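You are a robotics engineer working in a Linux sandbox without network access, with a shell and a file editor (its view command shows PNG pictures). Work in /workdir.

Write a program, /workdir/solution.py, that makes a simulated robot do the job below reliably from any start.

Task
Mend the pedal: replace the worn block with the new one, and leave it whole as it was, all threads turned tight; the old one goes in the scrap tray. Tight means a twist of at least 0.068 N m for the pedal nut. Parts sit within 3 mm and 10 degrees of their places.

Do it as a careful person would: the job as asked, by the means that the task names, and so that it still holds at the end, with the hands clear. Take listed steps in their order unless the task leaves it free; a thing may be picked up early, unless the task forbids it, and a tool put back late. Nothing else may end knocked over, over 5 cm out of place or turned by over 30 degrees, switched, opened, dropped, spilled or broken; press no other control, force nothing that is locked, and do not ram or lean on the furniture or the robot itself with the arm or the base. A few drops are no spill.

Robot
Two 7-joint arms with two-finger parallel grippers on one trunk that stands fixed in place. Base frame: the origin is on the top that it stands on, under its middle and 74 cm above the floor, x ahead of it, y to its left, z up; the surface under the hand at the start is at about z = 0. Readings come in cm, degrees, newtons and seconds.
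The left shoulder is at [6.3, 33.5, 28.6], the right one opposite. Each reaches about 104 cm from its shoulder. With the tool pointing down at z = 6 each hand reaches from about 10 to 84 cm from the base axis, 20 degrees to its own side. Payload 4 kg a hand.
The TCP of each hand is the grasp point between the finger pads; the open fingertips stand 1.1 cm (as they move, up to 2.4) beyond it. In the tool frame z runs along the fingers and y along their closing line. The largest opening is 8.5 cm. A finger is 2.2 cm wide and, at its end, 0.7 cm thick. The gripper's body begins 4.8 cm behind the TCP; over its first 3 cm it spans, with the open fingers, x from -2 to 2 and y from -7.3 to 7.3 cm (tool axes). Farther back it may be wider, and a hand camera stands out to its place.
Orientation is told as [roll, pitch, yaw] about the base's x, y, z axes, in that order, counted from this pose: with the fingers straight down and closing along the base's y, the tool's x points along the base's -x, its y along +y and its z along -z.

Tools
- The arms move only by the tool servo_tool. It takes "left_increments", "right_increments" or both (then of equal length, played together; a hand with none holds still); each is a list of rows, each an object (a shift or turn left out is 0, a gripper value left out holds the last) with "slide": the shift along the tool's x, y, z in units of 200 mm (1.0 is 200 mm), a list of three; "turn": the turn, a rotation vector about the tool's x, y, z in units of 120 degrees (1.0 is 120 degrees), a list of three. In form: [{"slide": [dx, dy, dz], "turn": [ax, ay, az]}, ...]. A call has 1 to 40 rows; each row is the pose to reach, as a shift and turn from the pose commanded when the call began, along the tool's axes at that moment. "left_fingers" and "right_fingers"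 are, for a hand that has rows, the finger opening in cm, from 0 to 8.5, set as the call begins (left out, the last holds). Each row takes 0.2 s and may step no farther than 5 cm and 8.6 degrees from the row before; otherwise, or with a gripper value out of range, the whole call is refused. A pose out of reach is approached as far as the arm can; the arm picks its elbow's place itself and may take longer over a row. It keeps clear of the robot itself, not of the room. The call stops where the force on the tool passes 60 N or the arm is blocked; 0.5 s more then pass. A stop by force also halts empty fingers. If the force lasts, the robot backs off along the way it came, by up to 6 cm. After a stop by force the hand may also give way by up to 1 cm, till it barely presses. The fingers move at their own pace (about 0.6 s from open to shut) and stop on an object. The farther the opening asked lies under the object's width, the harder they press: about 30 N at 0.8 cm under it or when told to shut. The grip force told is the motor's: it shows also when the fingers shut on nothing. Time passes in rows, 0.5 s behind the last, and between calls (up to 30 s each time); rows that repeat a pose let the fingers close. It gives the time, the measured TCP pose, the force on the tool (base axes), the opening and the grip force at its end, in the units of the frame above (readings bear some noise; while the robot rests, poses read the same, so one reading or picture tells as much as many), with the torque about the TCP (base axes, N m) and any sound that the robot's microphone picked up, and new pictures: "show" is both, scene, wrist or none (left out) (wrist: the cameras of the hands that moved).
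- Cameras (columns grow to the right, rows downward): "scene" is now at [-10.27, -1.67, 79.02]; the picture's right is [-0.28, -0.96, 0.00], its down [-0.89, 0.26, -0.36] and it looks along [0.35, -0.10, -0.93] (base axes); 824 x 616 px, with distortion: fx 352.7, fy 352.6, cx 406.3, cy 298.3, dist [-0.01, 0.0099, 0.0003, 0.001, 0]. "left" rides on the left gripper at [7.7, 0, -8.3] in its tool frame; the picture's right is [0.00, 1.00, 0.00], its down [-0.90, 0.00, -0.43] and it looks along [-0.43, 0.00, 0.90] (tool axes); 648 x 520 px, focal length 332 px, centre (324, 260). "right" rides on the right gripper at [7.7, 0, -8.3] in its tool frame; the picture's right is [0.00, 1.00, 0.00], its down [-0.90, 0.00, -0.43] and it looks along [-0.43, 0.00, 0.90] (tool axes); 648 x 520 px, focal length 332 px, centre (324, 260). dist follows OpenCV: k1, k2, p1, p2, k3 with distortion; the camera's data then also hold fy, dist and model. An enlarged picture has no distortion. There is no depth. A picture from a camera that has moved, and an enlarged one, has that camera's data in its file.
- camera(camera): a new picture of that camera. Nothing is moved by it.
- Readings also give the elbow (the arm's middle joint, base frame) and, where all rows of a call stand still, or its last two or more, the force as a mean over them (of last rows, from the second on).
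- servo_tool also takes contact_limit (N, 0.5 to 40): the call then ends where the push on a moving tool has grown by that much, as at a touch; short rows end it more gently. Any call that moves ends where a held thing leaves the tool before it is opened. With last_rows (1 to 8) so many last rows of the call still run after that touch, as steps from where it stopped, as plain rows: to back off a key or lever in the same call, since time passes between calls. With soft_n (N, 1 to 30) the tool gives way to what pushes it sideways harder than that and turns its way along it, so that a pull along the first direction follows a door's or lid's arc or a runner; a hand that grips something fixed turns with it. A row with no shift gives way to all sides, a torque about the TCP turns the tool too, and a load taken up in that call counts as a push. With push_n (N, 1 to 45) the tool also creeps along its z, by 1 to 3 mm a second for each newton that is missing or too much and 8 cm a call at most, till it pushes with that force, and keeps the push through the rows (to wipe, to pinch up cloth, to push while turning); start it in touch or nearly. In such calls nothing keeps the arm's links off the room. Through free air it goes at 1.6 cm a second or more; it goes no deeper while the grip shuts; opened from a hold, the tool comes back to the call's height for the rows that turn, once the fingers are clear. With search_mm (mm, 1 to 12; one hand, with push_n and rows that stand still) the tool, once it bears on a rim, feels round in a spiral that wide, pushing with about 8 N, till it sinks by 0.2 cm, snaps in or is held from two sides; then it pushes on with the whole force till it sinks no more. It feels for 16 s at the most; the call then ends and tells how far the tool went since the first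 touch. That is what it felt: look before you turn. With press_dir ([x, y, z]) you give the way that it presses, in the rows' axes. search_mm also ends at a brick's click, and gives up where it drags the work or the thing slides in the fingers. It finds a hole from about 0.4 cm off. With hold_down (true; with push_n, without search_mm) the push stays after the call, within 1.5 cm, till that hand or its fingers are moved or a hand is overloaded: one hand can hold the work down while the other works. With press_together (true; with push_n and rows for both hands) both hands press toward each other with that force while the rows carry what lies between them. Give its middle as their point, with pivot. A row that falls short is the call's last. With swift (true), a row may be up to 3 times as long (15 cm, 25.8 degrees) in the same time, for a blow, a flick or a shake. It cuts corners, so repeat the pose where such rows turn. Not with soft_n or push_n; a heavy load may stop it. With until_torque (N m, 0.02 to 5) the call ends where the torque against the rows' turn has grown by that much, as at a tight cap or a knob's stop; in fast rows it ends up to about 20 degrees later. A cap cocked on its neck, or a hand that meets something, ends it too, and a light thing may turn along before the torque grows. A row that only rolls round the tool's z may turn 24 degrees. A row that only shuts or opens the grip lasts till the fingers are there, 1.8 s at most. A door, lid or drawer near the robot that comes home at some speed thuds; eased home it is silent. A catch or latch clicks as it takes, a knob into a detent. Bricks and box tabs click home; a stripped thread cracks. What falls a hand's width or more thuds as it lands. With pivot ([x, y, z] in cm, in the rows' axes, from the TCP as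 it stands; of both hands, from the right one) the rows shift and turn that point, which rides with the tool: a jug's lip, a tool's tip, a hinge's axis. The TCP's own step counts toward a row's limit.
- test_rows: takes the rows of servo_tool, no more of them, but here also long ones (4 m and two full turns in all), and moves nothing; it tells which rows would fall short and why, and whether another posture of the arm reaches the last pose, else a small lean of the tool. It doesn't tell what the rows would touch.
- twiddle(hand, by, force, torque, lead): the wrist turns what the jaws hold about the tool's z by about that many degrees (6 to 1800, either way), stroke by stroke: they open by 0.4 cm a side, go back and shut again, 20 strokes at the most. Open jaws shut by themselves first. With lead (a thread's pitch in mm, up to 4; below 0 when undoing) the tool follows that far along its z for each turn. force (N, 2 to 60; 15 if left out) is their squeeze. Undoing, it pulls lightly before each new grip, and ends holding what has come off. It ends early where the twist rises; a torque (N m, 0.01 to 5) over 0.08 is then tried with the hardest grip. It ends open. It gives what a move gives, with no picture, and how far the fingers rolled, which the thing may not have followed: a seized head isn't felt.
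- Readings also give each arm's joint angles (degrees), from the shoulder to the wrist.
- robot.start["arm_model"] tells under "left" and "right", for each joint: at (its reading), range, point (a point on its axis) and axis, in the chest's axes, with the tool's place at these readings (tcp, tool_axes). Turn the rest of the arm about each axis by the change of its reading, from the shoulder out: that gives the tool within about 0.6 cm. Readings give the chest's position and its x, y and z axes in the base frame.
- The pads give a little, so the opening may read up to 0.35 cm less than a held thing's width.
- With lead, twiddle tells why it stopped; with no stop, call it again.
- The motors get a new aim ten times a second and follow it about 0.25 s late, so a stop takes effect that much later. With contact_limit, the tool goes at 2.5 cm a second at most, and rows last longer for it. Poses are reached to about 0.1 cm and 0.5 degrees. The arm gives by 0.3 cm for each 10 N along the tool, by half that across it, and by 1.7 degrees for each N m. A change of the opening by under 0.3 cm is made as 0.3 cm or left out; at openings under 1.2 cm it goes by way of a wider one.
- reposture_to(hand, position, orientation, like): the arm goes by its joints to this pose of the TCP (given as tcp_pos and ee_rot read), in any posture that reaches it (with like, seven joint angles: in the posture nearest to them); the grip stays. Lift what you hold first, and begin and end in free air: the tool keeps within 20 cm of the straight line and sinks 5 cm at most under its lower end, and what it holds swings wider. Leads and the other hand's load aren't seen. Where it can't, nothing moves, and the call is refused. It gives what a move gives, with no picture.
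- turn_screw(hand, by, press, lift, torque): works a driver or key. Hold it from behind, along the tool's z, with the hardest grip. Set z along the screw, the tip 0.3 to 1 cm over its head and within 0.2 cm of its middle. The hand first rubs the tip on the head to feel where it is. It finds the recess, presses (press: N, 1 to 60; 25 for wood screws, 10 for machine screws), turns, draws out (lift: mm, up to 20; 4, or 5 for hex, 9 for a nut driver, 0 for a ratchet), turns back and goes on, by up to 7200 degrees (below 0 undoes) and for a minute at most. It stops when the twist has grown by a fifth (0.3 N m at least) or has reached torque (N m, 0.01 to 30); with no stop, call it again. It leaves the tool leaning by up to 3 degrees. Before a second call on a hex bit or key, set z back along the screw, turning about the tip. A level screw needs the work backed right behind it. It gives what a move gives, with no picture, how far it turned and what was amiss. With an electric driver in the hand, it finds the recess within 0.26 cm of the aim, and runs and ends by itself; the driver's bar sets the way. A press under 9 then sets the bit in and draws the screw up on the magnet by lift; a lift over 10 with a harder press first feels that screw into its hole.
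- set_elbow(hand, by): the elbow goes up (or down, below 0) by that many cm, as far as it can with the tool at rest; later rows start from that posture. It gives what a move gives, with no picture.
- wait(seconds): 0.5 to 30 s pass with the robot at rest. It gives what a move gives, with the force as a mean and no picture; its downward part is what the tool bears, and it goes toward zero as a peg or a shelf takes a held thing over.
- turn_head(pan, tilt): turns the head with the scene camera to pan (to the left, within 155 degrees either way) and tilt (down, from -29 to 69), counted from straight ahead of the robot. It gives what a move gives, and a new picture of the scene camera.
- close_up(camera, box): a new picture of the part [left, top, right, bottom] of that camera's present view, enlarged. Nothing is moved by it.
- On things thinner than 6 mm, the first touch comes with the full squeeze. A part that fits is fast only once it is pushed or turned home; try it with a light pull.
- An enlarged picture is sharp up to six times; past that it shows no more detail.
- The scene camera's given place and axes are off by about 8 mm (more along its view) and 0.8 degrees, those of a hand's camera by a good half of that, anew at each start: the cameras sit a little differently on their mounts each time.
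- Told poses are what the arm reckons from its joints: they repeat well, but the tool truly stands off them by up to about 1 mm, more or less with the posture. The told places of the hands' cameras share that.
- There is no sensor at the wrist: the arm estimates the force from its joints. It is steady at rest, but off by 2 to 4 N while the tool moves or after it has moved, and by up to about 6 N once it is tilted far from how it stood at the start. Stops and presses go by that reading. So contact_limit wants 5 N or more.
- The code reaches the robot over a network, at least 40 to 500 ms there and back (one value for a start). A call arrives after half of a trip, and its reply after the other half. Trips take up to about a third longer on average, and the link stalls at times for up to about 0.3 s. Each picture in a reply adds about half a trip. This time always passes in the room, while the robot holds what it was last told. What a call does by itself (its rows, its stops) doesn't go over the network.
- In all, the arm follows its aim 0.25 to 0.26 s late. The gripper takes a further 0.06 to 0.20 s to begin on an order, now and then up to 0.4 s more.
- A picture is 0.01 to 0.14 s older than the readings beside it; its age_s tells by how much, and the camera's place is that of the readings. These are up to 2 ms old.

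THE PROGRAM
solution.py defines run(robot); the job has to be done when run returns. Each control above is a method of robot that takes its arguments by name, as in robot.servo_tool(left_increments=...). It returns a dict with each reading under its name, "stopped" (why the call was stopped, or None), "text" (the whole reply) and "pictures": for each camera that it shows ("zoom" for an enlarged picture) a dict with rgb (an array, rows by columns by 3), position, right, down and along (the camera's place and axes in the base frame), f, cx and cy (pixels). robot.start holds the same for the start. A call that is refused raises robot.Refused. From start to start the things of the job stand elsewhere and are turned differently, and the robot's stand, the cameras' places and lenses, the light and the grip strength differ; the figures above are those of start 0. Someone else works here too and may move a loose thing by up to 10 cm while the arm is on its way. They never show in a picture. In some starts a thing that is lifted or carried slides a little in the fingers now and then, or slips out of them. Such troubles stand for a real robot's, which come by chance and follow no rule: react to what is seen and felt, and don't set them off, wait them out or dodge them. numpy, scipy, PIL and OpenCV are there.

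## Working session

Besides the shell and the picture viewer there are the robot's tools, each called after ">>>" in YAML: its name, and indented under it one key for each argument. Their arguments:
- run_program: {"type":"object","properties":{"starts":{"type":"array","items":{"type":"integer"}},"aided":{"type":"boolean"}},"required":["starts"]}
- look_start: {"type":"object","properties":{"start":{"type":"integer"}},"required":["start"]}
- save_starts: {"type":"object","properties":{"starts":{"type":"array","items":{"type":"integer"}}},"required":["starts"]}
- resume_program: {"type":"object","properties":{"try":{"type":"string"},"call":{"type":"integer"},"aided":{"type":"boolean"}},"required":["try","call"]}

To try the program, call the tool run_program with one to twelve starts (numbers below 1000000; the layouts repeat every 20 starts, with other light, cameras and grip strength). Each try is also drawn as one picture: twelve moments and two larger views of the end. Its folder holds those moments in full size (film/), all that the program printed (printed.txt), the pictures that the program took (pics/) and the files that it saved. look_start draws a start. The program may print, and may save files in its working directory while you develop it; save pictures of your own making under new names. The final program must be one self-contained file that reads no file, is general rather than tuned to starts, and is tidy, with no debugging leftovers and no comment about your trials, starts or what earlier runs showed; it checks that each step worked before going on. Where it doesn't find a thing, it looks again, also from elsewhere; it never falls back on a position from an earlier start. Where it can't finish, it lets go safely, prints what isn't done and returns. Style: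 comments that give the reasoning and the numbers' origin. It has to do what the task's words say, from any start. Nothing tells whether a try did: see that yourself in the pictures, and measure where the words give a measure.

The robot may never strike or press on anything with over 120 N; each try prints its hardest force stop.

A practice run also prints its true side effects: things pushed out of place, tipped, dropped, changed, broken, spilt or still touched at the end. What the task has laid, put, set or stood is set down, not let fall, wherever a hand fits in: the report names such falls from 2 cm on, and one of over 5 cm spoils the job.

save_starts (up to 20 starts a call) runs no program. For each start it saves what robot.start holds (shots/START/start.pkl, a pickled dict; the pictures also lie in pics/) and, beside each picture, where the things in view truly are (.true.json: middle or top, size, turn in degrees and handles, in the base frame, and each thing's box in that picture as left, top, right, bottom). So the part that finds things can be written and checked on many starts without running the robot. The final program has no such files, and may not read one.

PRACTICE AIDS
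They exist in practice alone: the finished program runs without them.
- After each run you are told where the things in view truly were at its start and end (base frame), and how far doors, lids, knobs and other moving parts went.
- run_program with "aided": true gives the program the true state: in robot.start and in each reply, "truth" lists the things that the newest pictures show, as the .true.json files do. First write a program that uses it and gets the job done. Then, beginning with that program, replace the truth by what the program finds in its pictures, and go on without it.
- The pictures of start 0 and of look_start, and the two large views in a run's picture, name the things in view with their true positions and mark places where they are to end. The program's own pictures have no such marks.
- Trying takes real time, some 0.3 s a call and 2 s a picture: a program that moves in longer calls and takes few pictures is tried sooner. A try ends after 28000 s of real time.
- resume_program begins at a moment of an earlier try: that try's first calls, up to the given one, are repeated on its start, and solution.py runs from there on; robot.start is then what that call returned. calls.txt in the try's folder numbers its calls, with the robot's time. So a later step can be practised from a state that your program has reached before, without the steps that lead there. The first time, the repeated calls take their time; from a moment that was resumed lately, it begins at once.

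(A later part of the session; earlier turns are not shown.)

```bash
cd /workdir && cat src/c_hand.py
```

```text
# --------------------------------------------------------------------------------------- the hand

DOWN = np.diag([-1.0, 1.0, -1.0])
SHOULDER = np.array([6.3, -33.5, 28.6])
LEFT_SHOULDER = SHOULDER * (1, -1, 1)
LEFT_ROOM = 16          # nearer than this to the left shoulder, the right hand would meet the left arm
WRIST = 31.0            # from the TCP back to where the wrist's axes meet (arm_model)
UPPER_ARM, FOREARM = 42.1, 31.4
TOUCH = 5               # N; the least that the force estimate of a moving arm can tell


def tool_pose(state):
    """A state is x, y, z, yaw and a tilt about the closing line, which always stays level."""
    return pose(state[:3], turn('z', state[3]) @ DOWN @ turn('y', state[4]))


def middle_yaw(place):
    """The yaw that puts the last joint in the middle of its range, while the elbow is up."""
    return heading(place[:2] - SHOULDER[:2]) - 180


def tool_state(T, about):
    yaw = nearest(heading(T[:3, 1]) - 90, about, 360)
    return np.array([*T[:3, 3], yaw, np.degrees(np.arctan2(T[2, 0], -T[2, 2]))])


def wrist_distance(state):
    return np.linalg.norm(put(tool_pose(state), (0, 0, -WRIST)) - SHOULDER)


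def in_reach(state, leeway=0):
    """The elbow's range lets the wrist be 24.3 to 73.5 from the shoulder; some is kept in hand."""
    wrist = put(tool_pose(state), (0, 0, -WRIST))
    return 25.5 - leeway < wrist_distance(state) < 72.5 + leeway and abs(state[3] - middle_yaw(wrist)) < 155


def tip(opening):
    """How far the fingertips stand beyond the TCP: they swing on links 5.7 long."""
    return np.sqrt(5.715 ** 2 - (opening / 2 - 0.5) ** 2) - 3.29


def finger_boxes(opening):
    """Pads, links and palm, as ranges along the tool's axes."""
    half, end = opening / 2, tip(opening)
    boxes = [((-2, 2), (-7.4, 7.4), (-7, -4.6))]
    for side in (-1, 1):
        boxes.append(((-1.1, 1.1), sorted((side * half, side * (half + 1.4))), (end - 4, end)))
        boxes.append(((-2, 2), sorted((side * half, side * (half + 3.1))), (-6, end - 3.7)))
    return boxes


# The camera with its counterweight, the gripper's body and the wrist.
HOUSING_BOXES = [((-5.6, 9.8), (-1.8, 1.8), (-13, -7.8)), ((-3.8, 3.8), (-3.8, 3.8), (-13, -8)),
                 ((-5, 8), (-5, 5), (-31, -13))]


def hand_corners(opening):
    return np.vstack([box(*ranges) for ranges in finger_boxes(opening) + HOUSING_BOXES])


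def clearance(state, openings, points):
    """The least distance from these points to the hand, at any of these openings; below 0 inside it."""
    local = put(np.linalg.inv(tool_pose(state)), points)
    boxes = np.array(sum(map(finger_boxes, openings), HOUSING_BOXES), float)[:, None]
    gaps = np.maximum(boxes[..., 0] - local, local - boxes[..., 1])
    return np.sqrt((np.maximum(gaps, 0) ** 2).sum(2).min(initial=100)) or gaps.max(2).min()


class Hand:
    """One arm: its latest readings and the ways to move it."""

    def __init__(self, robot, side):
        self.robot, self.side = robot, side
        self.holding = False                    # whether a loose part should be in the fingers
        self.heard = ''                         # the sounds since this was last emptied
        self.read(robot.start)

    def read(self, reply):
        self.reply, side = reply, self.side
        self.place = np.array(reply[side + '_tcp_pos'], float)
        self.pose = pose(self.place, turn('xyz', reply[side + '_ee_rot']) @ DOWN)
        # Yaw is counted through whole turns; the last joint tells which turn it is in.
        self.joints = reply[side + '_joint angles']
        self.state = tool_state(self.pose, middle_yaw(self.place) + self.joints[6])
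        self.yaw, self.tilt = self.state[3:]
        self.width = reply[side + '_gripper_width']
        self.force = np.array(reply.get(side + '_mean force', reply[side + '_wrist_force']), float)
        self.twist = reply[side + '_ft_torque'][2]  #dev
        self.heard += ''.join(line for line in reply['text'].splitlines() if line.startswith('heard'))
        DEV.reply(reply)  #dev

    def down(self):
        """Straight down, in the tool's axes."""
        return [float(v) for v in -self.pose[2, :3]]

    def increments(self, rows):
        """(shift, turn) rows in the tool's axes, in the robot's units."""
        return {self.side + '_increments': [
            {'slide': [float(v) / 20 for v in shift], 'turn': [float(v) / 120 for v in spin]}
            for shift, spin in rows]}

    def play(self, rows, fingers=None, **options):
        """Tells whether the call was stopped."""
        if fingers is not None:
            options[self.side + '_fingers'] = float(fingers)
        DEV.before(self, rows, options)  #dev
        self.read(self.robot.servo_tool(**self.increments(rows), **options))
        stop = self.reply['stopped'] or ''
        if stop and 'as much as was asked' not in stop: print('   STOP', stop)  #dev
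        if 'heard' in self.reply['text']: print('   HEARD', [l for l in self.reply['text'].split('\n') if 'heard' in l])  #dev
        if self.holding and ('left the tool' in stop or self.width < 0.2):
            raise Dropped('a part slipped out of the fingers')
        return bool(stop)

    def path(self, states, pace, swing):
        """Straight lines through these states, in steps of at most pace cm and swing degrees."""
        path = [self.state]
        for state in states:
            change = state - path[-1]
            count = max(np.linalg.norm(change[:3]) / pace, np.linalg.norm(change[3:]) / swing, 1)
            path += list(np.linspace(path[-1], state, int(np.ceil(count)) + 1)[1:])
        return path

    def rows_for(self, path):
        rows, spin = [], np.zeros(3)
        for state in path:
            T = np.linalg.inv(self.pose) @ tool_pose(state)
            short = Rotation.from_matrix(T[:3, :3]).as_rotvec(degrees=True)
            long = short * (1 - 360 / max(np.linalg.norm(short), 1))    # the same turn, the other way
            spin = long if np.linalg.norm(long - spin) < np.linalg.norm(short - spin) - 90 else short
            rows.append((T[:3, 3], spin))
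        return rows

    def can_follow(self, states):
        """Asks the robot, which also knows where its own body is in the way."""
        text = self.robot.test_rows(**self.increments(self.rows_for(self.path(states, 20, 40)[1:])))['text']
        if 'every row is in reach' not in text: print('   unreachable', np.round(states[-1], 1), text[28:150])  #dev
        return 'every row is in reach' in text

    def follow(self, states, pace=3.0, fingers=None, **options):
        """Goes through these states, by pace cm a row; tells whether it was stopped."""
        path = self.path(states, pace, 7.5)
        # The arm takes up a new aim only once it is 0.1 cm off, and solves big steps roughly:
        # a last row of about 0.4 cm brings it home best.
        last = path[-1] - path[-2]
        size = max(np.linalg.norm(last[:3]) / 0.4, np.linalg.norm(last[3:]) / 2)
        if size > 2:
            path.insert(-1, path[-1] - last / size)
        return any(self.play(self.rows_for(path[first:first + 40]), fingers, **options)
                   for first in range(1, len(path), 40))

    def move(self, *states, **options):
        """Like follow, but the hand has to get there.  An arm that was bent by a load falls short once."""
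        for way in (states, states[-1:]):
            if self.follow(way, **options):
                break
            miss = self.state - states[-1]
            if np.linalg.norm(miss[:3]) < 0.6 and np.linalg.norm(miss[3:]) < 3:
                return
            DEV.say('SHORT of %s' % np.round(states[-1], 1)); print([l for l in self.reply['text'].split('\n') if not l.startswith(('left_', 'right_', 'chest', 'head', 'clock'))])  #dev
        raise Failed('the arm did not get where it was sent')

    def rise(self, by, **options):
        self.move(self.state + (0, 0, by, 0, 0), **options)

    def feel(self, z, pace=0.12, limit=TOUCH, over=None):
        """Goes straight up or down to a height, or till something is felt; tells whether it was.

        The stop comes 0.25 s late: at 0.12 cm a row that adds 0.15 cm, or 5 N.  The force
        estimate alone can stray by as much, so only a second stop in the same place counts."""
        state, before = np.array(self.state if over is None else over), np.inf
        state[2] = z
        while self.follow([state], pace if before == np.inf else min(pace, 0.2), contact_limit=limit):
            if abs(self.place[2] - before) < 0.12:
                return True
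            if before != np.inf: print('   STOPPED AGAIN %.2f after %.2f' % (self.place[2], before))  #dev
            before = self.place[2]
        if before != np.inf: print('   FALSE STOP at %.2f, on to %.2f' % (before, self.place[2]))  #dev
        return False

    def grip(self, opening):
        self.play([((0, 0, 0), (0, 0, 0))] * 2, opening)

    def roll(self, by, rise=0.0, fingers=None, pace=15, **options):
        """Turns about the fingers' axis (counter-clockwise from above) from the commanded pose.

        That pose, unlike the measured one, isn't bent by what the fingers hold, so the axis
        stays put from stroke to stroke.  The fingers move first, in two rows that stand still."""
        shares = list(np.linspace(0, 1, int(np.ceil(abs(by) / pace)) + 1)[1:])
        shares = [0, 0] * (fingers is not None) + shares[:-1] + [1 - min(0.5, 2 / abs(by)), 1]
        return self.play([((0, 0, -rise * s), (0, 0, -by * s)) for s in shares], fingers, **options)

    def rest(self):
        self.read(self.robot.wait(seconds=0.5))

    def raise_elbow(self):
        """Rolling the tool lets the elbow wander; high up it is clear of everything."""
        line = put(self.pose, (0, 0, -WRIST)) - SHOULDER
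        length = np.linalg.norm(line)
        along = (length ** 2 + UPPER_ARM ** 2 - FOREARM ** 2) / (2 * length)
        out = np.sqrt(max(UPPER_ARM ** 2 - along ** 2, 0))
        top = SHOULDER[2] + (along * line[2] + out * np.linalg.norm(line[:2])) / length
        lack = top - self.reply[self.side + '_elbow'][2]
        if lack > 5:
            self.read(self.robot.set_elbow(hand=self.side, by=float(lack)))
            DEV.say('elbow raised by %.1f' % lack)  #dev

    def untangle(self):
        """Turns the shoulder to face the hand; with its back to it, the first joint runs out."""
        bearing = middle_yaw(self.place) + 180
        if abs(self.joints[0] - bearing) > 80:
            # On its way the hand may sink by 5 cm; from 42 cm it still clears the leaflet.
            self.rise(max(42 - self.place[2], 0.5))
            like = [bearing, 15, 0, 80, 0, 85, np.clip(self.yaw - middle_yaw(self.place), -170, 170)]
            self.read(self.robot.reposture_to(hand=self.side, position=self.place.tolist(),
                                              orientation=self.reply[self.side + '_ee_rot'],
                                              like=[float(angle) for angle in like]))
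            DEV.say('untangled %s' % self.joints)  #dev
```

```bash
cd /workdir && sed -n 1,420p src/d_job.py
```

```text
# ---------------------------------------------------------------------------------------- the job

KINDS = {'cap': CAP, 'first nut': NUT, 'second nut': NUT, 'end plate': PLATE,
         'worn block': WORN, 'new block': BLOCK, 'tray': TRAY}
SMALL = CAP, NUT        # the jaws can take these any way round
GOOD_FIT = 0.55         # true fits have most of their rim on edges, false ones under half
NUT_OPENING = 1.7       # clears the nut's corners (1.15), while the fingers clear the axle
PRISED = 1.09           # the opening once the jaws have slid 11 degrees off a nut's flats
TWISTS = 0.1, 0.085     # N m; 0.068 are asked for, and a weak grip may slip at the first
STROKE = 180            # a multiple of 60, so that the next grip meets flats again
LEAD = PITCH * STROKE / 360
TILTS = -30, 59         # with the fingertips on the ground, the housing still clears it by 1.5 cm


def outline_of(points):
    """Points every 0.5 cm round a body's footprint."""
    ring = cv2.convexHull(points[:, :2].astype(np.float32))[:, 0]
    ring = cv2.approxPolyDP(ring, 0.05, True)[:, 0]
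    return np.vstack([np.linspace(a, b, int(np.linalg.norm(b - a) / 0.5) + 1, endpoint=False)
                      for a, b in zip(ring, np.roll(ring, -1, 0))])


def walls(points):
    """Points on upright walls round a body, as high as its top."""
    return np.array([(x, y, z) for x, y in outline_of(points) for z in np.arange(points[:, 2].max(), -1, -0.8)])


def outside(body, points):
    """About how far points lie outside a body's footprint; below 0 inside it."""
    sides = ConvexHull(body[:, :2]).equations
    return (points[..., :2] @ sides[:, :2].T + sides[:, 2]).max(-1)


def turned(T, angles, axis=(0, 0, 1)):
    return [nudged(T, np.concatenate([np.zeros(3), angle * np.array(axis)])) for angle in angles]


def all_yaws(kind, place, tipped):
    if tipped % 180:
        return [resting(kind, place, yaw, tipped) for yaw in range(0, 360, 10)]
    return [resting(kind, place, yaw, tipped) for yaw in range(0, kind.period, 10)]


def tipping(kind, T):
    """Which of its ways to lie a part is nearest to."""
    angle = np.degrees(np.arccos(np.clip(T[2, 2], -1, 1)))
    return min((0, *kind.falls), key=lambda way: abs(way - angle))


def opening_for(kind):
    return kind.width + 1.6


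def squared_yaw(kind, T, yaw):
    """The nearest yaw at which the jaws meet a part's sides squarely."""
    return nearest(heading(T[:3, 0]), yaw, kind.period) if on_end(T) or kind is PLATE else nearest(heading(T[:3, 2]), yaw, 180)


def grasp(kind, T, yaw, tilt=0, shift=0):
    """The state that grips a part at T near this yaw, and the part's pose once the jaws square it.
    The part comes to lie `shift` off the middle of the pads."""
    if kind not in SMALL or abs(squared_yaw(kind, T, yaw) - yaw) < 15:
        yaw = squared_yaw(kind, T, yaw)
    tipped = np.degrees(np.arctan2(-turn('z', yaw)[:, 0] @ T[:3, 2], T[2, 2]))
    if abs(abs(tipped) - tipping(kind, T)) < 8:
        tipped = tipping(kind, T) * (np.sign(tipped) if kind in SMALL else 1)   # a block's two ends are alike
    ground = ground_under(kind, T)
    T = resting(kind, ground, yaw, tipped)
    state = np.array([0, 0, 0, yaw, tilt], float)
    state[:3] = put(T, (0, 0, kind.grip + 0.3)) - put(tool_pose(state), (shift, 0, tip(kind.width)))
    tips = put(tool_pose(state), box((-1.1, 1.1), [0], [tip(kind.width)]))
    state[2] += ground[2] + kind.grip * on_end(T) - tips[:, 2].min()
    return state, T


def upright_tilt(in_hand):
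    """The hand's tilt at which a part with this pose in its frame stands upright."""
    return nearest(np.degrees(np.arctan2(in_hand[0, 2], -in_hand[2, 2])), 45, 360)


def putting(kind, in_hand):
    """The hand's tilt for putting a part down as nearly upright as can be, and how it then lies.
    Cap and nut tip over only beyond 45 degrees, so from 35 they right themselves."""
    upright = upright_tilt(in_hand)
    if kind in SMALL and abs(upright) < 20:
        return 0, 0
    for way in (0, 90, -90):
        slack = 35 if kind in SMALL and way == 0 else 10
        if TILTS[0] - slack < upright - way < TILTS[1] + slack and (way or kind is not WORN or upright < 40):
            return np.clip(upright - way, *TILTS), abs(way)
    return 0, 180


class Job:

    def __init__(self, robot):
        self.robot = robot
        self.hand = Hand(robot, 'right')
        self.lens = View(robot.start['pictures']['right'])  # for aiming enlarged pictures
        self.lens_on_tool = np.linalg.inv(self.hand.pose) @ self.lens.told
        self.mount, self.cast = np.zeros(6), np.zeros(2)    # the camera's errors of pose and colour
        self.pedal = self.board = self.leaflet = None       # their poses
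        self.seats = {}                                     # name -> y and height of its foot on the pedal
        self.seated = set()                                 # the names of the parts that are on it
        self.lying = {}                                     # name -> pose, of the loose things
        self.held, self.in_hand = None, None                # a name, and its pose in the tool's frame
        self.square = False                                 # whether it is held well enough to be fitted
        self.marks = np.zeros((0, 2))                       # where else the wood is not bare
        self.fallen = set()                                 # the names of the parts that have slipped out
        self.used = []                                      # name, place and yaw of each putting down
        self.to_do = ([(self.strip, name) for name in ('cap', 'first nut', 'second nut', 'end plate')]
                      + [(self.scrap, 'worn block')]
                      + [(self.refit, name) for name in ('new block', 'end plate', 'first nut', 'second nut', 'cap')])
        DEV.job = self  #dev

    # ------------------------------------------------------------------------------------ looking

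    def look(self, points=None, hide=()):
        """A picture from the hand, enlarged to show these points; the fingers are masked."""
        hand = self.hand
        if points is None:
            picture = DEV.got(self.robot.camera(camera='right'))['pictures']['right']  #dev
            picture = self.robot.camera(camera='right')['pictures']['right']  #final
        else:
            self.lens.told = hand.pose @ self.lens_on_tool
            self.lens.remount(self.mount)
            size = np.array(self.lens.rgb.shape[1::-1])
            pixels = np.clip(self.lens.project(points), 0, size)
            low, high = pixels.min(0) - 10, pixels.max(0) + 10
            half = size / 2 / np.clip((size / (high - low)).min(), 1, 6)
            middle = np.clip((low + high) / 2, half, size - half)
            corners = [int(round(v)) for v in (*(middle - half), *(middle + half))]
            picture = DEV.got(self.robot.close_up(camera='right', box=corners))['pictures']['zoom']  #dev
            picture = self.robot.close_up(camera='right', box=corners)['pictures']['zoom']  #final
        view = View(picture, self.mount, self.cast)
        fingers = [put(hand.pose, box(*ranges)) for ranges in finger_boxes(hand.width)]
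        view.hidden = view.cover(fingers + list(hide))
        DEV.keep(picture)  #dev
        return view

    def on_pedal(self, y, z):
        return put(self.pedal, (0, y, z))

    def on_top(self, level):
        return level > self.pedal[2, 3] + PLATE_SEAT - 2

    def grounded(self, places):
        """These places at the height of the table, the board or the tray's floor."""
        places = np.array(places, float)
        places[..., 2] = self.board[2, 3] - BOARD_TOP * ~within(self.board, BOARD_HALF, places)
        if 'tray' in self.lying:
            tray = self.lying['tray']
            places[..., 2] = np.where(within(tray, TRAY_INSIDE, places), tray[2, 3] + TRAY_FLOOR, places[..., 2])
        return places

    def pedal_bodies(self):
        return [put(self.pedal, BASE_BODY), put(self.pedal, FRAME_BODY)]

    def loose_bodies(self, *but):
        return [put(T, KINDS[name].body) for name, T in self.lying.items() if name not in but]

    def load(self):
        return [put(self.hand.pose @ self.in_hand, KINDS[self.held].body)] if self.held else []

    def seated_nuts(self):
        return [NUT_BODY + self.on_pedal(*self.seats[name]) for name in self.seated if KINDS[name] is NUT]

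    def look_alikes(self, name, level=0):
        """What may hide a thing at this height or be taken for it."""
        bodies = self.load() + self.loose_bodies(name, 'tray')
        if KINDS[name] in SMALL:                # red and brass stand out even on the pedal
            return bodies + self.seated_nuts()
        if self.on_top(level):
            return bodies
        # A part may lie on the base, whose sides are as dark and as long as a block.
        return bodies + [put(self.pedal, body) for body in (FRAME_BODY, *BASE_SIDES)]

    def find_pedal(self, view):
        """The best fits for a red cap over a blue base that stands on wood, the best first."""
        radius, fits = 1.3 * view.f / (view.camera[2, 3] - PEDAL_TOP), []
        for pixel in blobs(view, 'red', radius, 12):
            x, y, _ = view.at_height(pixel, BOARD_TOP + PEDAL_TOP - 0.5)
            if 5 < x < 70 and abs(y) < 60:
                poses = turned(pose((x, y, BOARD_TOP)), range(-90, 90, 10))
                start = sweep(view, CAPPED_PEDAL, poses, (1, 1, 0))
                fits.append(fit([view], CAPPED_PEDAL, start, (1, 1, 1, 1, 1, 10)))
        best = max(fits, key=lambda result: result.quality, default=None)
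        if best and best.quality > 0.65:
            self.pedal = pose((*best.pose[:2, 3], BOARD_TOP), turn('z', nearest(heading(best.pose[:3, 0]), 0, 180)))
            return True
        return False

    def spot_pedal(self):
        """Finds the pedal to 2 cm with the head."""
        if not self.find_pedal(View(self.robot.start['pictures']['scene'])) and not any(
                self.find_pedal(View(self.robot.turn_head(pan=pan, tilt=tilt)['pictures']['scene']))
                for pan, tilt in ((0, 68), (30, 55), (-30, 55), (0, 40))):
            raise Failed('no pedal is to be seen')

    def park_left_hand(self):
        """Out to the left, and so high that its upper arm leans away from the board."""
        left = Hand(self.robot, 'left')
        goal = np.array([26, max(self.pedal[1, 3] + 48, 46), 50, *left.state[3:]])
        left.follow([goal])
        print('   left parked', left.place, left.joints, left.reply['left_elbow'])  #dev
        if np.linalg.norm(left.place - goal[:3]) > 3:
            left.read(self.robot.reposture_to(hand='left', position=goal[:3].tolist(), orientation=[0, 0, 0]))
        self.hand.read(left.reply)

    def overview(self, offset=(0, 0), yaw=0):
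        """A whole picture from 40 cm over the board, the camera right above the pedal."""
        state = np.array([*(self.pedal[:2, 3] + offset + 6 * turn('z', yaw)[:2, 0]), 33, yaw, 0])
        for _ in range(20):
            if in_reach(state) and np.linalg.norm(state[:2] - LEFT_SHOULDER[:2]) > 20:
                break
            state[:2] += 0.1 * ((30, 0) - state[:2])
        self.travel(state, fingers=None if self.held else 8.5)
        return self.look(hide=self.load())

    def calibrate(self):
        """Finds how the camera really sits on the hand, from four sides of the pedal."""
        view = self.overview()
        if not self.find_pedal(view):
            return False
        around = put(self.pedal, box((-6.5, -5.5, 5.5, 6.5), np.arange(-6, 7), [0]))
        wood = sample(view.log, view.project(around)[None])[0]
        self.cast = np.median(wood[:, :2] - wood[:, 1:], 0) - View.WOOD
        place, yaw = self.pedal[:3, 3], heading(self.pedal[:3, 0])
        whole = replace(CAPPED_PEDAL, outlines=CAPPED_PEDAL.outlines + [SEATED_PLATE])
        views, edges = [], []
        for side, ahead, z in ((0, 0, 21), (-90, 4, 24), (-180, 0, 21), (-270, 0, 22), (-90, 0, 20)):
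            state = np.array([*(place[:2] + ahead * turn('z', yaw + side)[:2, 0]), z, yaw + side, 0])
            if not self.hand.can_follow(self.route(state)):
                continue
            self.travel(state)
            view = self.look(put(self.pedal, PEDAL.body * (1.3, 1.2, 1)))
            T = sweep(view, CAPPED_PEDAL, [self.pedal], (2, 2, 0))
            T = sweep(view, CAPPED_PEDAL, turned(T, (-2, 0, 2)), (0.6, 0.6, 1.2))
            T = fit([view], CAPPED_PEDAL, T, (1, 1, 1, 1, 1, 2)).pose
            result = fit([view], whole, T, (1, 1, 1, 1, 1, 2))
            if result.quality > GOOD_FIT:
                found = view.edges(whole, result.pose, 3)
                views.append(view)
                edges.append(found[found[:, 6] > 0])
        if len(views) < 3:
            return False
        # The pedal stands level at its nominal height; the camera is off by some mm and half a degree.
        spread = np.array([2, 2, 0, 0, 0, 3, 0.6, 0.6, 0.6, 0.6, 0.6, 0.6])

        def misses(x):
            for each in views:
                each.remount((x * spread)[6:])
            T = nudged(self.pedal, (x * spread)[:6])
            return np.concatenate([each.misses(e, T) for each, e in zip(views, edges)])

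        x = solve(misses, 12, 20)
        x += solve(lambda more: misses(x + more), 12, 1)
        print('   cal', np.round(x * spread, 2), 'misses', np.percentile(abs(misses(x)), [50, 85]).round(2), 'cast', self.cast.round(2))  #dev
        if np.percentile(abs(misses(x)), 85) > 3:           # the pedal has been moved meanwhile
            return False
        self.pedal, self.mount = nudged(self.pedal, (x * spread)[:6]), (x * spread)[6:]
        self.tell_worn_block(views)
        return self.touch_pedal() and self.find_board()

    def tell_worn_block(self, views):
        """The worn block has faded to grey-brown; the sound one is black."""
        paler = 0
        for view in views:
            across = put(np.linalg.inv(self.pedal), view.camera[:3, 3])[0]
            if abs(across) > 5:
                for side in (-1, 1):
                    face = box([1.2 * np.sign(across)], side * ROD_Y + np.linspace(-0.9, 0.9, 7),
                               BLOCK_SEAT + np.linspace(1, 6, 11))
                    paler += side * np.median(sample(view.light, view.project(put(self.pedal, face))[None]))
        print('   paler', paler)  #dev
        if abs(paler) < 0.1:
            raise Failed('the worn block cannot be told from the sound one')
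        y = np.sign(paler) * ROD_Y
        self.seats = {'cap': (0, PLATE_TOP), 'first nut': (y, PLATE_TOP), 'second nut': (-y, PLATE_TOP),
                      'end plate': (0, PLATE_SEAT), 'worn block': (y, BLOCK_SEAT), 'new block': (y, BLOCK_SEAT)}
        self.seated = set(self.seats) - {'new block'}

    def touch_top(self, y, height, limit=TOUCH):
        """Feels with shut fingers how much higher than thought a place on the pedal is."""
        hand = self.hand
        state = np.array([*self.on_pedal(y, height + tip(0)), hand.yaw, 0])
        hand.move(state + (0, 0, 1.2, 0, 0), fingers=0)
        hand.feel(state[2] - 1.2, limit=limit)
        error = hand.place[2] - state[2]
        DEV.say('touched top, error %.2f' % error)  #dev
        hand.rise(2.5)
        return error

    def touch_pedal(self):
        """A camera that sits higher looks like a pedal that stands lower; a touch tells which."""
        error = self.touch_top(0, PEDAL_TOP)
        if abs(error) > 1:
            return False
        self.pedal[2, 3] += error
        self.mount[:3] += self.lens_on_tool[:3, :3].T @ (0, 0, -error)
        return True

    def find_board(self):
        view = self.overview()
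        view.hidden = np.maximum(view.hidden, view.cover(self.pedal_bodies()))
        start = sweep(view, BOARD, turned(self.pedal, range(-45, 46, 3)), (12, 12, 0))
        result = fit([view], BOARD, start, (1, 1, 0, 0, 0, 3))
        self.board = result.pose
        # The leaflet stands behind the board; unless it is seen, it is taken to stand right at the edge.
        self.leaflet = self.board @ pose((BOARD_HALF[0], 0, -BOARD_TOP))
        view.hidden = np.maximum(view.hidden, view.cover([put(self.board, BOARD_BODY)]))
        start = sweep(view, LEAFLET, turned(self.leaflet @ pose((7, 0, 0)), range(-21, 22, 3)), (7, 16, 0))
        start = sweep(view, LEAFLET, turned(start, range(-4, 5)), (1.5, 1.5, 0))
        foot = fit([view], LEAFLET, start, (1, 1, 0, 0, 0, 3))
        if foot.quality > 0.3:                  # its upper side is no edge, so 0.6 is the most
            self.leaflet = foot.pose
        return result.quality > GOOD_FIT

    def see_pedal(self):
        """Looks where the pedal's base is now; tells whether it stood where it was thought to."""
        before = self.pedal[:3, 3].copy()
        for span in (0.6, 3, 12):
            if span > 5:
                view = self.overview()
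            else:
                view = self.look(put(self.pedal, BASE_BODY * (1 + span / 4, 1 + span / 5, 1)), self.load())
            start = sweep(view, PEDAL, turned(self.pedal, span * np.arange(-4, 5)), (span, span, 0))
            result = fit([view], PEDAL, start, (1, 1, 0, 0, 0, 5))
            print('      pedal truth', DEV.tr('body'))  #dev
            if result.quality > 0.7 and result.seen > 0.2:
                self.pedal = result.pose
                return span < 5 and np.linalg.norm(self.pedal[:3, 3] - before) < 1
        raise Failed('the pedal is out of sight')

    def see_held(self):
        """Measures where the part sits in the fingers; tells whether it can be fitted like that."""
        kind, tool = KINDS[self.held], self.hand.pose
        if kind in SMALL and not self.square:
            return False
        expected, axes = tool @ self.in_hand, tool[:3, :3]
        view = self.look(put(expected, box((-0.5, 0.5), [0], (-0.5, 0.2))[:, None] + kind.body * 1.15).reshape(-1, 3))
        spin = 3 if kind is PLATE else 0.5      # the plate's round sides don't square it
        start = sweep(view, kind, [expected], (0.2, 0.1, 0), axes)
        result = fit([view], kind, start, (0.3, 0.1, 0.05, 0.5, 0.3, spin), axes)
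        print('      in hand', DEV.rel(tool, expected), '->', DEV.rel(tool, result.pose), 'q %.2f' % result.quality, 'truth', DEV.held_truth())  #dev
        moved = np.linalg.norm(result.pose[:3, 3] - expected[:3, 3]) > 0.25
        if moved or result.quality < 0.7:
            # The jaws leave it three ways to slide: along them, down and round their closing line.
            pads = put(tool, (0, 0, tip(kind.width) - 0.5))
            swings = [pose(pads) @ T @ pose(-pads) @ expected for T in turned(np.eye(4), range(-24, 25, 3), axes[:, 1])]
            slid = fit([view], kind, sweep(view, kind, swings, (1, 0.1, 1), axes), (0.5, 0.1, 0.5, 0.5, 8, spin), axes)
            print('   SLIDSEEN', self.held, DEV.rel(tool, slid.pose), 'q %.2f after %.2f' % (slid.quality, result.quality), DEV.held_truth())  #dev
            if moved or slid.quality > result.quality + 0.1:
                if kind in SMALL:               # only on a long part does the picture tell the three apart
                    self.square = False
                    return False
                result = slid
        if result.quality > 0.4:
            self.in_hand = np.linalg.inv(tool) @ result.pose
        return result.quality > GOOD_FIT and self.square and self.sits_square()

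    def examine(self, name, place, span, last=None):
        """Looks closely at a place for a thing, which is likely to lie as it was last seen."""
        kind = KINDS[name]
        last = resting(kind, place, 0) if last is None else last
        poses = {way: all_yaws(kind, place, way) for way in (0, *kind.falls)}
        extent = np.vstack([put(T, kind.body) for each in poses.values() for T in each[::3]])
        view = self.look((extent[:, None] + box((-span, span), (-span, span), [0])).reshape(-1, 3),
                         self.look_alikes(name, place[2]))

        def shows(T):
            """Seen edge-on, the flat plate would fit any straight edge."""
            sight = view.camera[:3, 3] - T[:3, 3]
            return kind is not PLATE or abs(T[:3, 2] @ sight) > 0.55 * np.linalg.norm(sight)

        def merit(starts, spread, bonus):
            result = fit([view], kind, sweep(view, kind, starts, (span, span, 0)), spread)
            real = (result.seen > 0.3 and shows(result.pose)
                    and (kind.colour != 'odd' or view.share('grey', put(result.pose, kind.body)) > 0.4))
            if kind.colour == 'odd': print('         grey %.2f' % view.share('grey', put(result.pose, kind.body)))  #dev
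            return (result.quality + bonus) * real, result

        fits = [merit(each, (1, 1, 0.05, 3, 3, 10), 0.1 * (way == tipping(kind, last))) for way, each in poses.items()]
        if kind.leans and max(fits, key=itemgetter(0))[0] < 0.85:
            # With so many more poses to choose from, a leaning one has to fit clearly better.
            leaning = [resting(kind, place, yaw, way, spin)
                       for yaw, way, spin in product(range(0, 360, 20), kind.leans, (0, 90)[:1 + (kind is PLATE)])]
            fits.append(merit([*filter(shows, leaning), last], (1, 1, 0.7, 10, 10, 10), -0.15))
        print('      truth', DEV.tr(name.split()[-1]))  #dev
        best, result = max(fits, key=itemgetter(0))
        return result._replace(quality=min(best, result.quality))

    def see(self, name):
        """Looks closely where a thing was; tells whether it is there."""
        if name in self.lying:
            kind, T = KINDS[name], self.lying.pop(name)
            result = self.examine(name, ground_under(kind, T), 1.5, T)
            if result.quality > GOOD_FIT:
                self.lying[name] = result.pose
        return name in self.lying

    def pick_out(self, view, name):
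        """Examines what looks like a thing in a whole picture; tells whether it was found."""
        kind, masked, places = KINDS[name], view.hidden, []
        view.hidden = np.maximum(masked, view.cover(self.look_alikes(name)))
        radius = kind.width / 2 * view.f / (view.camera[2, 3] - self.pedal[2, 3])
        for pixel in blobs(view, kind.colour, radius, 30):
            def lying_at(z):
                return np.append(view.at_height(pixel, z + min(kind.height, 4) / 2)[:2], z)

            places.append(self.grounded(lying_at(self.grounded(lying_at(self.board[2, 3]))[2])))
            # It may also have come to lie on the pedal's base or on its top.
            for level, half in ((BASE_TOP, (4, 5)), (PLATE_TOP, (1.7, 4.6))):
                place = lying_at(self.pedal[2, 3] + level)
                places += [place] * bool(within(self.pedal, half, place))
        view.hidden = masked
        places = [place for place in places if put(np.linalg.inv(self.leaflet), place)[0] < 0
                  and in_reach(np.array([*place[:2], 9, middle_yaw(place), 0]), 12)]
        best = Fit(None, 0, 0)
```

```bash
cd /workdir && sed -n 420,800p src/d_job.py
```

```text
        best = Fit(None, 0, 0)
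        for place in places[:12] + [self.on_pedal(0, ROD_TOP)] * (kind is PLATE):
            result = self.examine(name, place, max(1, np.ptp(kind.body, axis=0).max() / 2.5))
            best = max(best, result, key=attrgetter('quality'))
            if best.quality > 0.85:
                break
        if best.quality > GOOD_FIT + 0.1:
            self.lying[name] = best.pose
        return best.quality > GOOD_FIT + 0.1

    def search(self, name):
        """Looks for a thing from above, and from other places if need be; tells whether it was found."""
        self.lying.pop(name, None)
        return any(self.pick_out(self.overview(offset, yaw), name) for offset, yaw in (
            ((0, 0), 0), ((4, 0), -180), ((0, 14), 0), ((0, -14), 0), ((8, 0), 0), ((-8, 0), -180)))

    def survey(self):
        """Notes where the tray and the new block are, and where else the wood is not bare."""
        view = self.overview()
        for name in ('tray', 'new block'):
            if name in (self.held, *self.seated):
                continue
            if not (self.see(name) or self.pick_out(view, name)):
                if not self.search(name):
                    raise Failed(f'the {name} is not to be found')
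                view = self.overview()
        xs, ys = np.arange(-16, 14, 0.25), np.arange(-40, 40, 0.25)
        grid = put(self.board, box(xs, ys, [0])).reshape(len(xs), len(ys), 3)
        pixels = view.project(grid)
        light = sample(view.light, pixels)
        marks = abs(light - cv2.medianBlur(light, 5)) > 0.1                               # print
        marks |= cv2.morphologyEx(light, cv2.MORPH_GRADIENT, np.ones((3, 3))) > 0.3       # edges
        marks |= sample(view.colours['wood'], pixels) < 0.2
        marks &= sample(view.cover(self.loose_bodies('tray')), pixels) < 0.5
        marks |= sample(np.maximum(view.hidden, view.cover(self.pedal_bodies())), pixels, outside=1) > 0.5
        DEV.bare(view, pixels, marks)  #dev
        self.marks = grid[marks][:, :2]

    # ------------------------------------------------------------------------------------- moving

    def hang(self, state):
        """How far the lowest point of the hand and its load is under the TCP."""
        points = hand_corners(self.hand.width)
        if self.held:
            points = np.vstack([points, put(self.in_hand, KINDS[self.held].body)])
        return state[2] - put(tool_pose(state), points)[:, 2].min()

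    def route(self, goal):
        """Up, across 2 cm over the pedal, and down.  Far out the arm cannot reach that high.
        The hand crosses with its fingers straight down: tilted, it would swing the wrist wide."""
        here = self.hand.state
        across = np.linspace(here, goal, int(np.linalg.norm(goal[:2] - here[:2]) / 8) + 2)
        if np.linalg.norm(goal[:2] - here[:2]) > 5 or abs(goal[3] - here[3]) > 20:
            across[:, 4] = 0
        route = [here]
        for state in np.vstack([here, across, goal]):
            lowest = state[2]
            state[2] = max(lowest, self.pedal[2, 3] + PEDAL_TOP + 2 + max(self.hang(state), tip(0)))
            while state[2] > lowest and wrist_distance(state) > 72.5:
                state[2] -= 0.5
            if min(np.abs(state - other).max() for other in (route[-1], goal)) > 0.6:
                route.append(state)
        return route[1:] + [goal]

    def travel(self, goal, fingers=None):
        hand = self.hand
        if abs(hand.tilt) < 5:
            hand.untangle()
        first, *rest = self.route(goal)
        if rest and fingers is not None and fingers > hand.width + 0.3:     # open only up in the air
            hand.move(first)
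            hand.move(*rest, fingers=fingers)
        else:
            hand.move(first, *rest, fingers=fingers)
        hand.raise_elbow()

    def obstacles(self, *but):
        return np.vstack([walls(body) for body in self.pedal_bodies() + self.loose_bodies(*but)]
                         + [put(self.leaflet, LEAFLET_FACE)])

    # ------------------------------------------------------------------- picking up, setting down

    def best_grasp(self, name, tried):
        """The yaw, tilt and shift to take a loose part with.  Room for the hand counts most; then
        a square, upright grip; one that can stand a tipped part up is worth more than both.
        None if there is no room."""
        kind, T, options = KINDS[name], self.lying[name], []
        ground, tall = ground_under(kind, T), np.ptp(put(T, kind.body)[:, 2])
        points, steepest, least = self.obstacles(name), -TILTS[0], 0.1
        if self.on_top(ground[2]):
            # Only a finger's corner fits between the rods and the axle, and it may graze them.
            points, steepest, least = np.vstack([put(self.pedal, POSTS), *self.seated_nuts()]), 45, -0.2
        points = points[(points[:, 2] > ground[2] + 0.3) & (np.linalg.norm((points - ground)[:, :2], axis=1) < 25)]
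        tilts = np.arange(-steepest, steepest + 1, 7.5)
        for yaw, tilt, shift in product(range(-330, 90, 15), tilts, np.linspace(-0.7, 0.7, 5)):
            # A tilted finger stands on one corner, and must not ride over what is thin.
            if abs(np.sin(np.radians(tilt))) * (1.1 + np.sign(tilt) * shift) > 0.3 * tall:
                continue
            state, squared = grasp(kind, T, yaw, tilt, shift)
            if in_reach(state) and abs(state[3] - yaw) <= 15:
                room = clearance(state, (opening_for(kind), kind.width), points)
                put_tilt, way = putting(kind, np.linalg.inv(tool_pose(state)) @ squared)
                merit = (10 * min(room, 0.2) + min(room, 1.2) + 0.2 * min(room, 3)
                         - abs(state[3] - middle_yaw(state)) / 500
                         - abs(squared_yaw(kind, T, state[3]) - state[3]) / 30 - abs(tilt) / 30
                         - abs(shift + 0.35 * (put_tilt > 45))      # near the corner that will be the lower one
                         + 2 * (way < tipping(kind, T))
                         - sum(abs(state[3] - other[0]) < 20 and abs(tilt - other[1]) < 10 for other in tried))
                if room > least:
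                    options.append((merit, state, shift))
        barred = []
        for _, state, shift in sorted(options, key=itemgetter(0), reverse=True):
            if not any(np.allclose(state[3:], other) for other in barred):
                if self.hand.can_follow(self.route(state + (0, 0, self.over(kind, T, state), 0, 0)) + [state]):
                    print('   grasp', name, np.round(state, 1), shift, 'merit %.1f' % _)  #dev
                    return *state[3:], shift
                barred.append(state[3:])
        return None

    def over(self, kind, T, state):
        """The rise from a grasp that brings the fingertips 1.5 cm over the part."""
        return put(T, kind.body)[:, 2].max() + 1.5 + self.hang(state) - state[2]

    def sits_square(self):
        """Whether the held part stands upright in the fingers, with enough of it between them."""
        kind = KINDS[self.held]
        across, _, along = put(self.in_hand, (0, 0, kind.grip)) - (0, 0, tip(kind.width))
        lean, leeway = (3, 0.3) if kind in SMALL else (17, 1.2)
        return abs(upright_tilt(self.in_hand)) < lean and max(abs(across), abs(along)) < leeway

    def hold(self, name, T):
        """Notes that the part at T is now in the fingers, whose jaws have centred it."""
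        self.held, self.in_hand, self.hand.holding = name, np.linalg.inv(self.hand.pose) @ T, True
        self.in_hand[1, 3] = 0
        # A nut that is held by its corners reads wider.
        self.square = self.sits_square() and -0.35 < self.hand.width - KINDS[name].width < 0.1 * KINDS[name].width
        self.lying.pop(name, None)
        self.seated.discard(name)

    def hold_nothing(self):
        self.held, self.hand.holding = None, False

    def close_on(self, name, T, least, most):
        """Shuts the fingers on a part at T; tells whether they stopped between these shares of its width."""
        self.hand.grip(0)
        DEV.say('closed on ' + name)  #dev
        if least < self.hand.width / KINDS[name].width < most:
            self.hold(name, T)
        return bool(self.held)

    def release(self):
        kind = KINDS[self.held]
        self.hold_nothing()
        self.hand.grip(NUT_OPENING if kind is NUT else kind.width + 1)

    def try_grasp(self, name, way):
        """Goes for a loose part in this way; tells whether it is in the hand and lifted."""
        kind, hand = KINDS[name], self.hand
        state, T = grasp(kind, self.lying[name], *way)
        # Someone may move it meanwhile, so look on arriving and again just over it.
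        for farther in (7, 0):
            goal = state + (0, 0, self.over(kind, T, state), 0, 0)
            while farther > 0 and wrist_distance(goal + (0, 0, farther, 0, 0)) > 72.5:
                farther -= 1
            goal[2] += farther
            if hand.width > 8 or np.abs(hand.state - goal)[[0, 1, 3, 4]].max() > 3:
                self.travel(goal, fingers=opening_for(kind))
            else:
                hand.move(goal, fingers=opening_for(kind))
            if not self.see(name):
                return False
            state, T = grasp(kind, self.lying[name], *way)
            if abs(state[3] - way[0]) > 20:
                return False
        hand.move(state + (0, 0, self.over(kind, T, state) - 0.8, 0, 0))
        ground = ground_under(kind, T)[2]
        if self.on_top(ground):
            lowest = self.on_pedal(0, PLATE_TOP + 0.12)[2] + self.hang(state) if kind in SMALL else 0
            hand.feel(max(state[2], lowest), pace=0.25, over=state)
        elif kind.grip > 1 and on_end(T):
            hand.feel(state[2], pace=0.5, over=state)
        else:
            # What lies low is taken with the fingertips on the ground, which also tells its true height.
            touching = ground + self.hang(state)
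            if not hand.feel(touching + 0.9, pace=0.5, over=state):
                hand.feel(touching - 1, over=state)
            error = hand.place[2] - touching
            DEV.say('touched ground, error %.2f' % error)  #dev
            T[2, 3] += error * (abs(error) < 0.35)
        astride = hand.place[2] - self.hang(hand.state) < put(T, kind.body)[:, 2].max() - 0.1
        if astride and self.close_on(name, T, 0.45, 1.35):         # a tipped cap is only half as wide
            # Only what comes up freely is loose.
            if not hand.feel(hand.place[2] + 2.5, pace=0.4):
                return True
            self.hold_nothing()
        hand.grip(opening_for(kind))
        hand.rise(3, pace=1)
        return False

    def pick_up(self, name):
        """Takes a part from wherever it is: from where it lies, else from its seat."""
        if self.held == name:
            return
        if self.held:
            self.put_aside()
        tried = []
        for _ in range(8):
            if name in self.seated or not (name in self.lying or self.search(name)):
                if self.take_off(name):
                    return
                self.seated.discard(name)
                continue
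            way = self.best_grasp(name, tried)
            if (not way or len(tried) > 1) and self.drag(name):
                tried = []
            elif way:
                tried.append(way)
                if self.try_grasp(name, way):
                    return
            else:
                self.make_room(name)
        raise Failed(f'the {name} could not be picked up')

    def ways_out(self, name, points):
        """The shifts by which a part can slide to level ground where the jaws have room, the best first."""
        kind, T = KINDS[name], self.lying[name]
        body, tray = put(T, kind.body), put(self.lying['tray'], TRAY_BODY)
        rim, marks = outline_of(body), cKDTree(self.marks[outside(body, self.marks) > 0.5])
        others = self.pedal_bodies() + self.loose_bodies(name, 'tray') + [put(self.leaflet, LEAFLET_FACE)]
        others = [other for other in others if other[:, 2].max() > body[:, 2].min() + 0.2]
        grasps = np.unique([grasp(kind, T, yaw)[0].round(2) for yaw in range(-315, 90, 45)], axis=0)

        def gap(footprint):
            to_tray = outside(tray, footprint) * np.sign(outside(tray, rim.mean(0)))    # from within or without
            to_arm = np.linalg.norm(footprint.mean(0) - LEFT_SHOULDER[:2]) - LEFT_ROOM
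            return min(*[outside(other, footprint).min() for other in others], to_tray.min(), to_arm)

        ways, level = [], self.grounded(body)[:, 2].max()
        for angle in range(0, 360, 20):
            rough = 0
            for length in np.arange(1.5, 14, 1.5):
                shift = length * turn('z', angle)[:, 0]
                footprint, ground = rim + shift[:2], self.grounded(body + shift)[:, 2]
                if gap(footprint) < min(gap(rim) - 0.2, 0.3) or ground.max() > level:
                    break
                rough += 0.15 * (marks.query(footprint)[0].min() < 0.5)     # a mark may be a ridge
                merit = 0.3 * min(gap(footprint), 2) - 2 * np.ptp(ground) - rough - abs(length - 4) / 15
                ways += [(merit + min(clearance(state, [opening_for(kind)], points), 1.5), shift, state)
                         for state in np.add(grasps, (*shift, 0, 0)) if in_reach(state)]
        ways.sort(key=itemgetter(0), reverse=True)
        yield from (shift for _, shift, state in ways[:40] if self.hand.can_follow(self.route(state)))

    def drag(self, name):
        """Presses on a hemmed-in part with shut fingertips and pulls it toward the open, for rubber
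        grips better than wood.  Tells whether there was room for that."""
        hand, kind, T = self.hand, KINDS[name], self.lying[name]
        body, ground = put(T, kind.body), ground_under(kind, T)
        if self.on_top(ground[2]) or np.ptp(body[:, 2]) > 7:
            return False
        top, points, options = np.append(ground[:2], body[:, 2].max()), self.obstacles(name), []
        points = points[points[:, 2] > ground[2] + 0.3]
        for yaw, tilt in product(range(-330, 90, 15), (0, -15, 15, -30, 30)):
            state = np.array([0, 0, 0, yaw, tilt], float)
            state[:3] = top - put(tool_pose(state), (-1.1 * np.sign(tilt), 0, tip(0)))      # its lower corner
            room = clearance(state, [0], points)
            if room > 0.1 and in_reach(state):
                options.append((min(room, 1.5) - abs(tilt) / 30 - abs(yaw - middle_yaw(state)) / 500, state))
        states = [state for _, state in sorted(options, key=itemgetter(0), reverse=True)[:12]]
        ways = (np.linspace(state, state + (*shift, 0, 0), 6)
                for shift in self.ways_out(name, points) for state in states)
        for way in ways:
            if (in_reach(way[-1]) and all(clearance(state, [0], points) > 0.1 for state in way)
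                    and hand.can_follow(self.route(way[0]) + [way[-1]])):
                start, change = way[0], way[-1] - way[0]
                self.travel(start + (0, 0, 1.5, 0, 0), fingers=0)
                hand.feel(ground[2] + self.hang(start) - 0.5, over=start)
                DEV.say('DRAG %s by %s' % (name, change[:2].round(1)), name.split()[-1])  #dev
                hand.follow([hand.state + change], pace=0.4, push_n=6, press_dir=hand.down(), contact_limit=20)
                hand.rise(start[2] + 4 - hand.place[2], pace=1)
                self.lying[name] = pose(change[:3]) @ T
                self.see(name)
                DEV.say('DRAGGED', name.split()[-1])  #dev
                return True
        return False

    def make_room(self, name):
        """Puts away the nearest other part that may be in the hand's way."""
        gaps = {other: np.linalg.norm((T - self.lying[name])[:2, 3]) for other, T in self.lying.items()
                if other not in (name, 'tray', 'worn block')}
        other = min(gaps, key=gaps.get, default=None)
        way = other and gaps[other] < 12 and self.best_grasp(other, [])
        if not way:
            raise Failed(f'there is no room to grasp the {name}')
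        if self.try_grasp(other, way):
            self.put_aside()

    def state_for(self, place, yaw, tilt):
        """The state in which the held part stands on a place, or the fingers do if they reach lower."""
        state = np.array([0, 0, 0, yaw, tilt], float)
        state[:3] = place - ground_under(KINDS[self.held], tool_pose(state) @ self.in_hand)
        state[2] = max(state[2], place[2] + self.hang(state))
        return state

    def putting_state(self, place, yaw):
        return self.state_for(place, yaw, putting(KINDS[self.held], self.in_hand)[0])

    def held_at(self, place, yaw):
        """The state for putting the held part on a place, and its body there."""
        state = self.putting_state(place, yaw)
        return state, put(tool_pose(state) @ self.in_hand, KINDS[self.held].body)

    def best_spot(self, name, options):
        """The cheapest of these (cost, place, state) where the hand has ample room, else just enough."""
        points, options = self.obstacles(), sorted(options, key=lambda option: option[0])
        room = cache(lambda k: clearance(options[k][2], [opening_for(KINDS[name])], points))
        barred = []
        for need, margin in ((2, 3), (1, 3), (0.5, 0)):
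            for k, (_, place, state) in enumerate(options):
                if (in_reach(state, -margin) and room(k) > need
                        and not any(np.abs(state - other).max() < 2.5 for other in barred)):
                    if self.hand.can_follow(self.route(state)):
                        print('   spot for', name, np.round(state, 1), 'need', need)  #dev
                        return place, state[3]
                    barred.append(state)
        raise Failed(f'there is no place to put the {name}')

    def bare_spot(self, name, part_at, marks):
        """Near the pedal, well away from the tall new block, with bare wood under part and fingers."""
        kind, opening = KINDS[name], opening_for(KINDS[name])
        tree = cKDTree(np.vstack([marks] + [outline_of(body) for body in self.loose_bodies()]))
        places = self.grounded(put(self.board, box(np.arange(-10, 10), np.arange(-36, 37), [0])))
        places = places[(tree.query(places[:, :2])[0] > kind.width / 2 + 0.4) & (places[:, 2] < self.board[2, 3] + 0.1)
                        & (np.linalg.norm(places[:, :2] - LEFT_SHOULDER[:2], axis=1) > LEFT_ROOM)]
        cost = np.linalg.norm(places - self.pedal[:3, 3], axis=1)
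        for other, T in self.lying.items():
            if other != 'tray' and 'new block' in (name, other):
                cost += 2 * np.maximum(12 - np.linalg.norm(places - T[:3, 3], axis=1), 0)
        options = []
        for yaw in range(-300, 90, 30):
            state, part = part_at(np.zeros(3), yaw)
            fingers = put(tool_pose(state), box((-1.1, 1.1), (-opening / 2 - 1, opening / 2 + 1), [tip(opening)]))
            bare = tree.query(places[:, None, :2] + np.vstack([outline_of(part), outline_of(fingers)]))[0].min(1)
            # A part comes back when its grip was poor, and that may have been the spot's fault.
            again = sum(6 * (np.linalg.norm(places - place, axis=1) < 5) + 4 * (abs(nearest(yaw, was, 180) - was) < 20)
                        for other, place, was in self.used if other == name)
            costs = cost + again + 10 * np.maximum(1.2 - bare, 0)
            options += [(costs[k] + abs(yaw - middle_yaw(places[k])) / 50,
                         places[k], state + (*places[k], 0, 0)) for k in np.flatnonzero(bare > 0.4)]
        return self.best_spot(name, options)

    def spot_aside(self):
        """A place for the held part; as long as the plate is on the pedal, room is kept for it."""
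        def plate_at(place, yaw):
            state, T = grasp(PLATE, resting(PLATE, place, yaw), yaw)
            return state, put(T, PLATE_BODY)

        if 'end plate' in self.seated and 'worn block' in self.seated:
            with suppress(Failed):
                kept = resting(PLATE, *self.bare_spot('end plate', plate_at, self.marks))
                kept = put(kept, box(np.arange(-5, 5.1, 0.5), np.arange(-3.5, 3.6, 0.5), [0]))
                return self.bare_spot(self.held, self.held_at, np.vstack([self.marks, kept[:, :2]]))
        return self.bare_spot(self.held, self.held_at, self.marks)

    def spot_in_tray(self):
        """As near to the tray's middle as the arm can reach."""
        tray, options = self.lying['tray'], []
        for yaw in nearest(heading(tray[:3, 0]), 0, 90) + np.arange(-270, 91, 90):
            state, part = self.held_at(np.zeros(3), yaw)
            for place in put(tray, box(np.arange(-3.5, 4, 0.5), np.arange(-3, 3.5, 0.5), [TRAY_FLOOR])):
                if within(tray, np.subtract(TRAY_INSIDE, 0.7), part + place).all():
                    options.append((np.linalg.norm(place - tray[:3, 3]) + abs(yaw - middle_yaw(place)) / 100,
                                    place, state + (*place, 0, 0)))
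        return self.best_spot(self.held, options)

    def set_down(self, place, yaw):
        """Puts the held part down by feel and looks how it lies; tells whether the way was free."""
        name, hand = self.held, self.hand
        self.travel(self.putting_state(place, yaw) + (0, 0, 3.5, 0, 0))
        doubt = 0.8 if self.see_held() else 2           # how far it may hang lower than thought
        state = self.putting_state(place, yaw)
        hand.move(state + (0, 0, 2.8, 0, 0))
```

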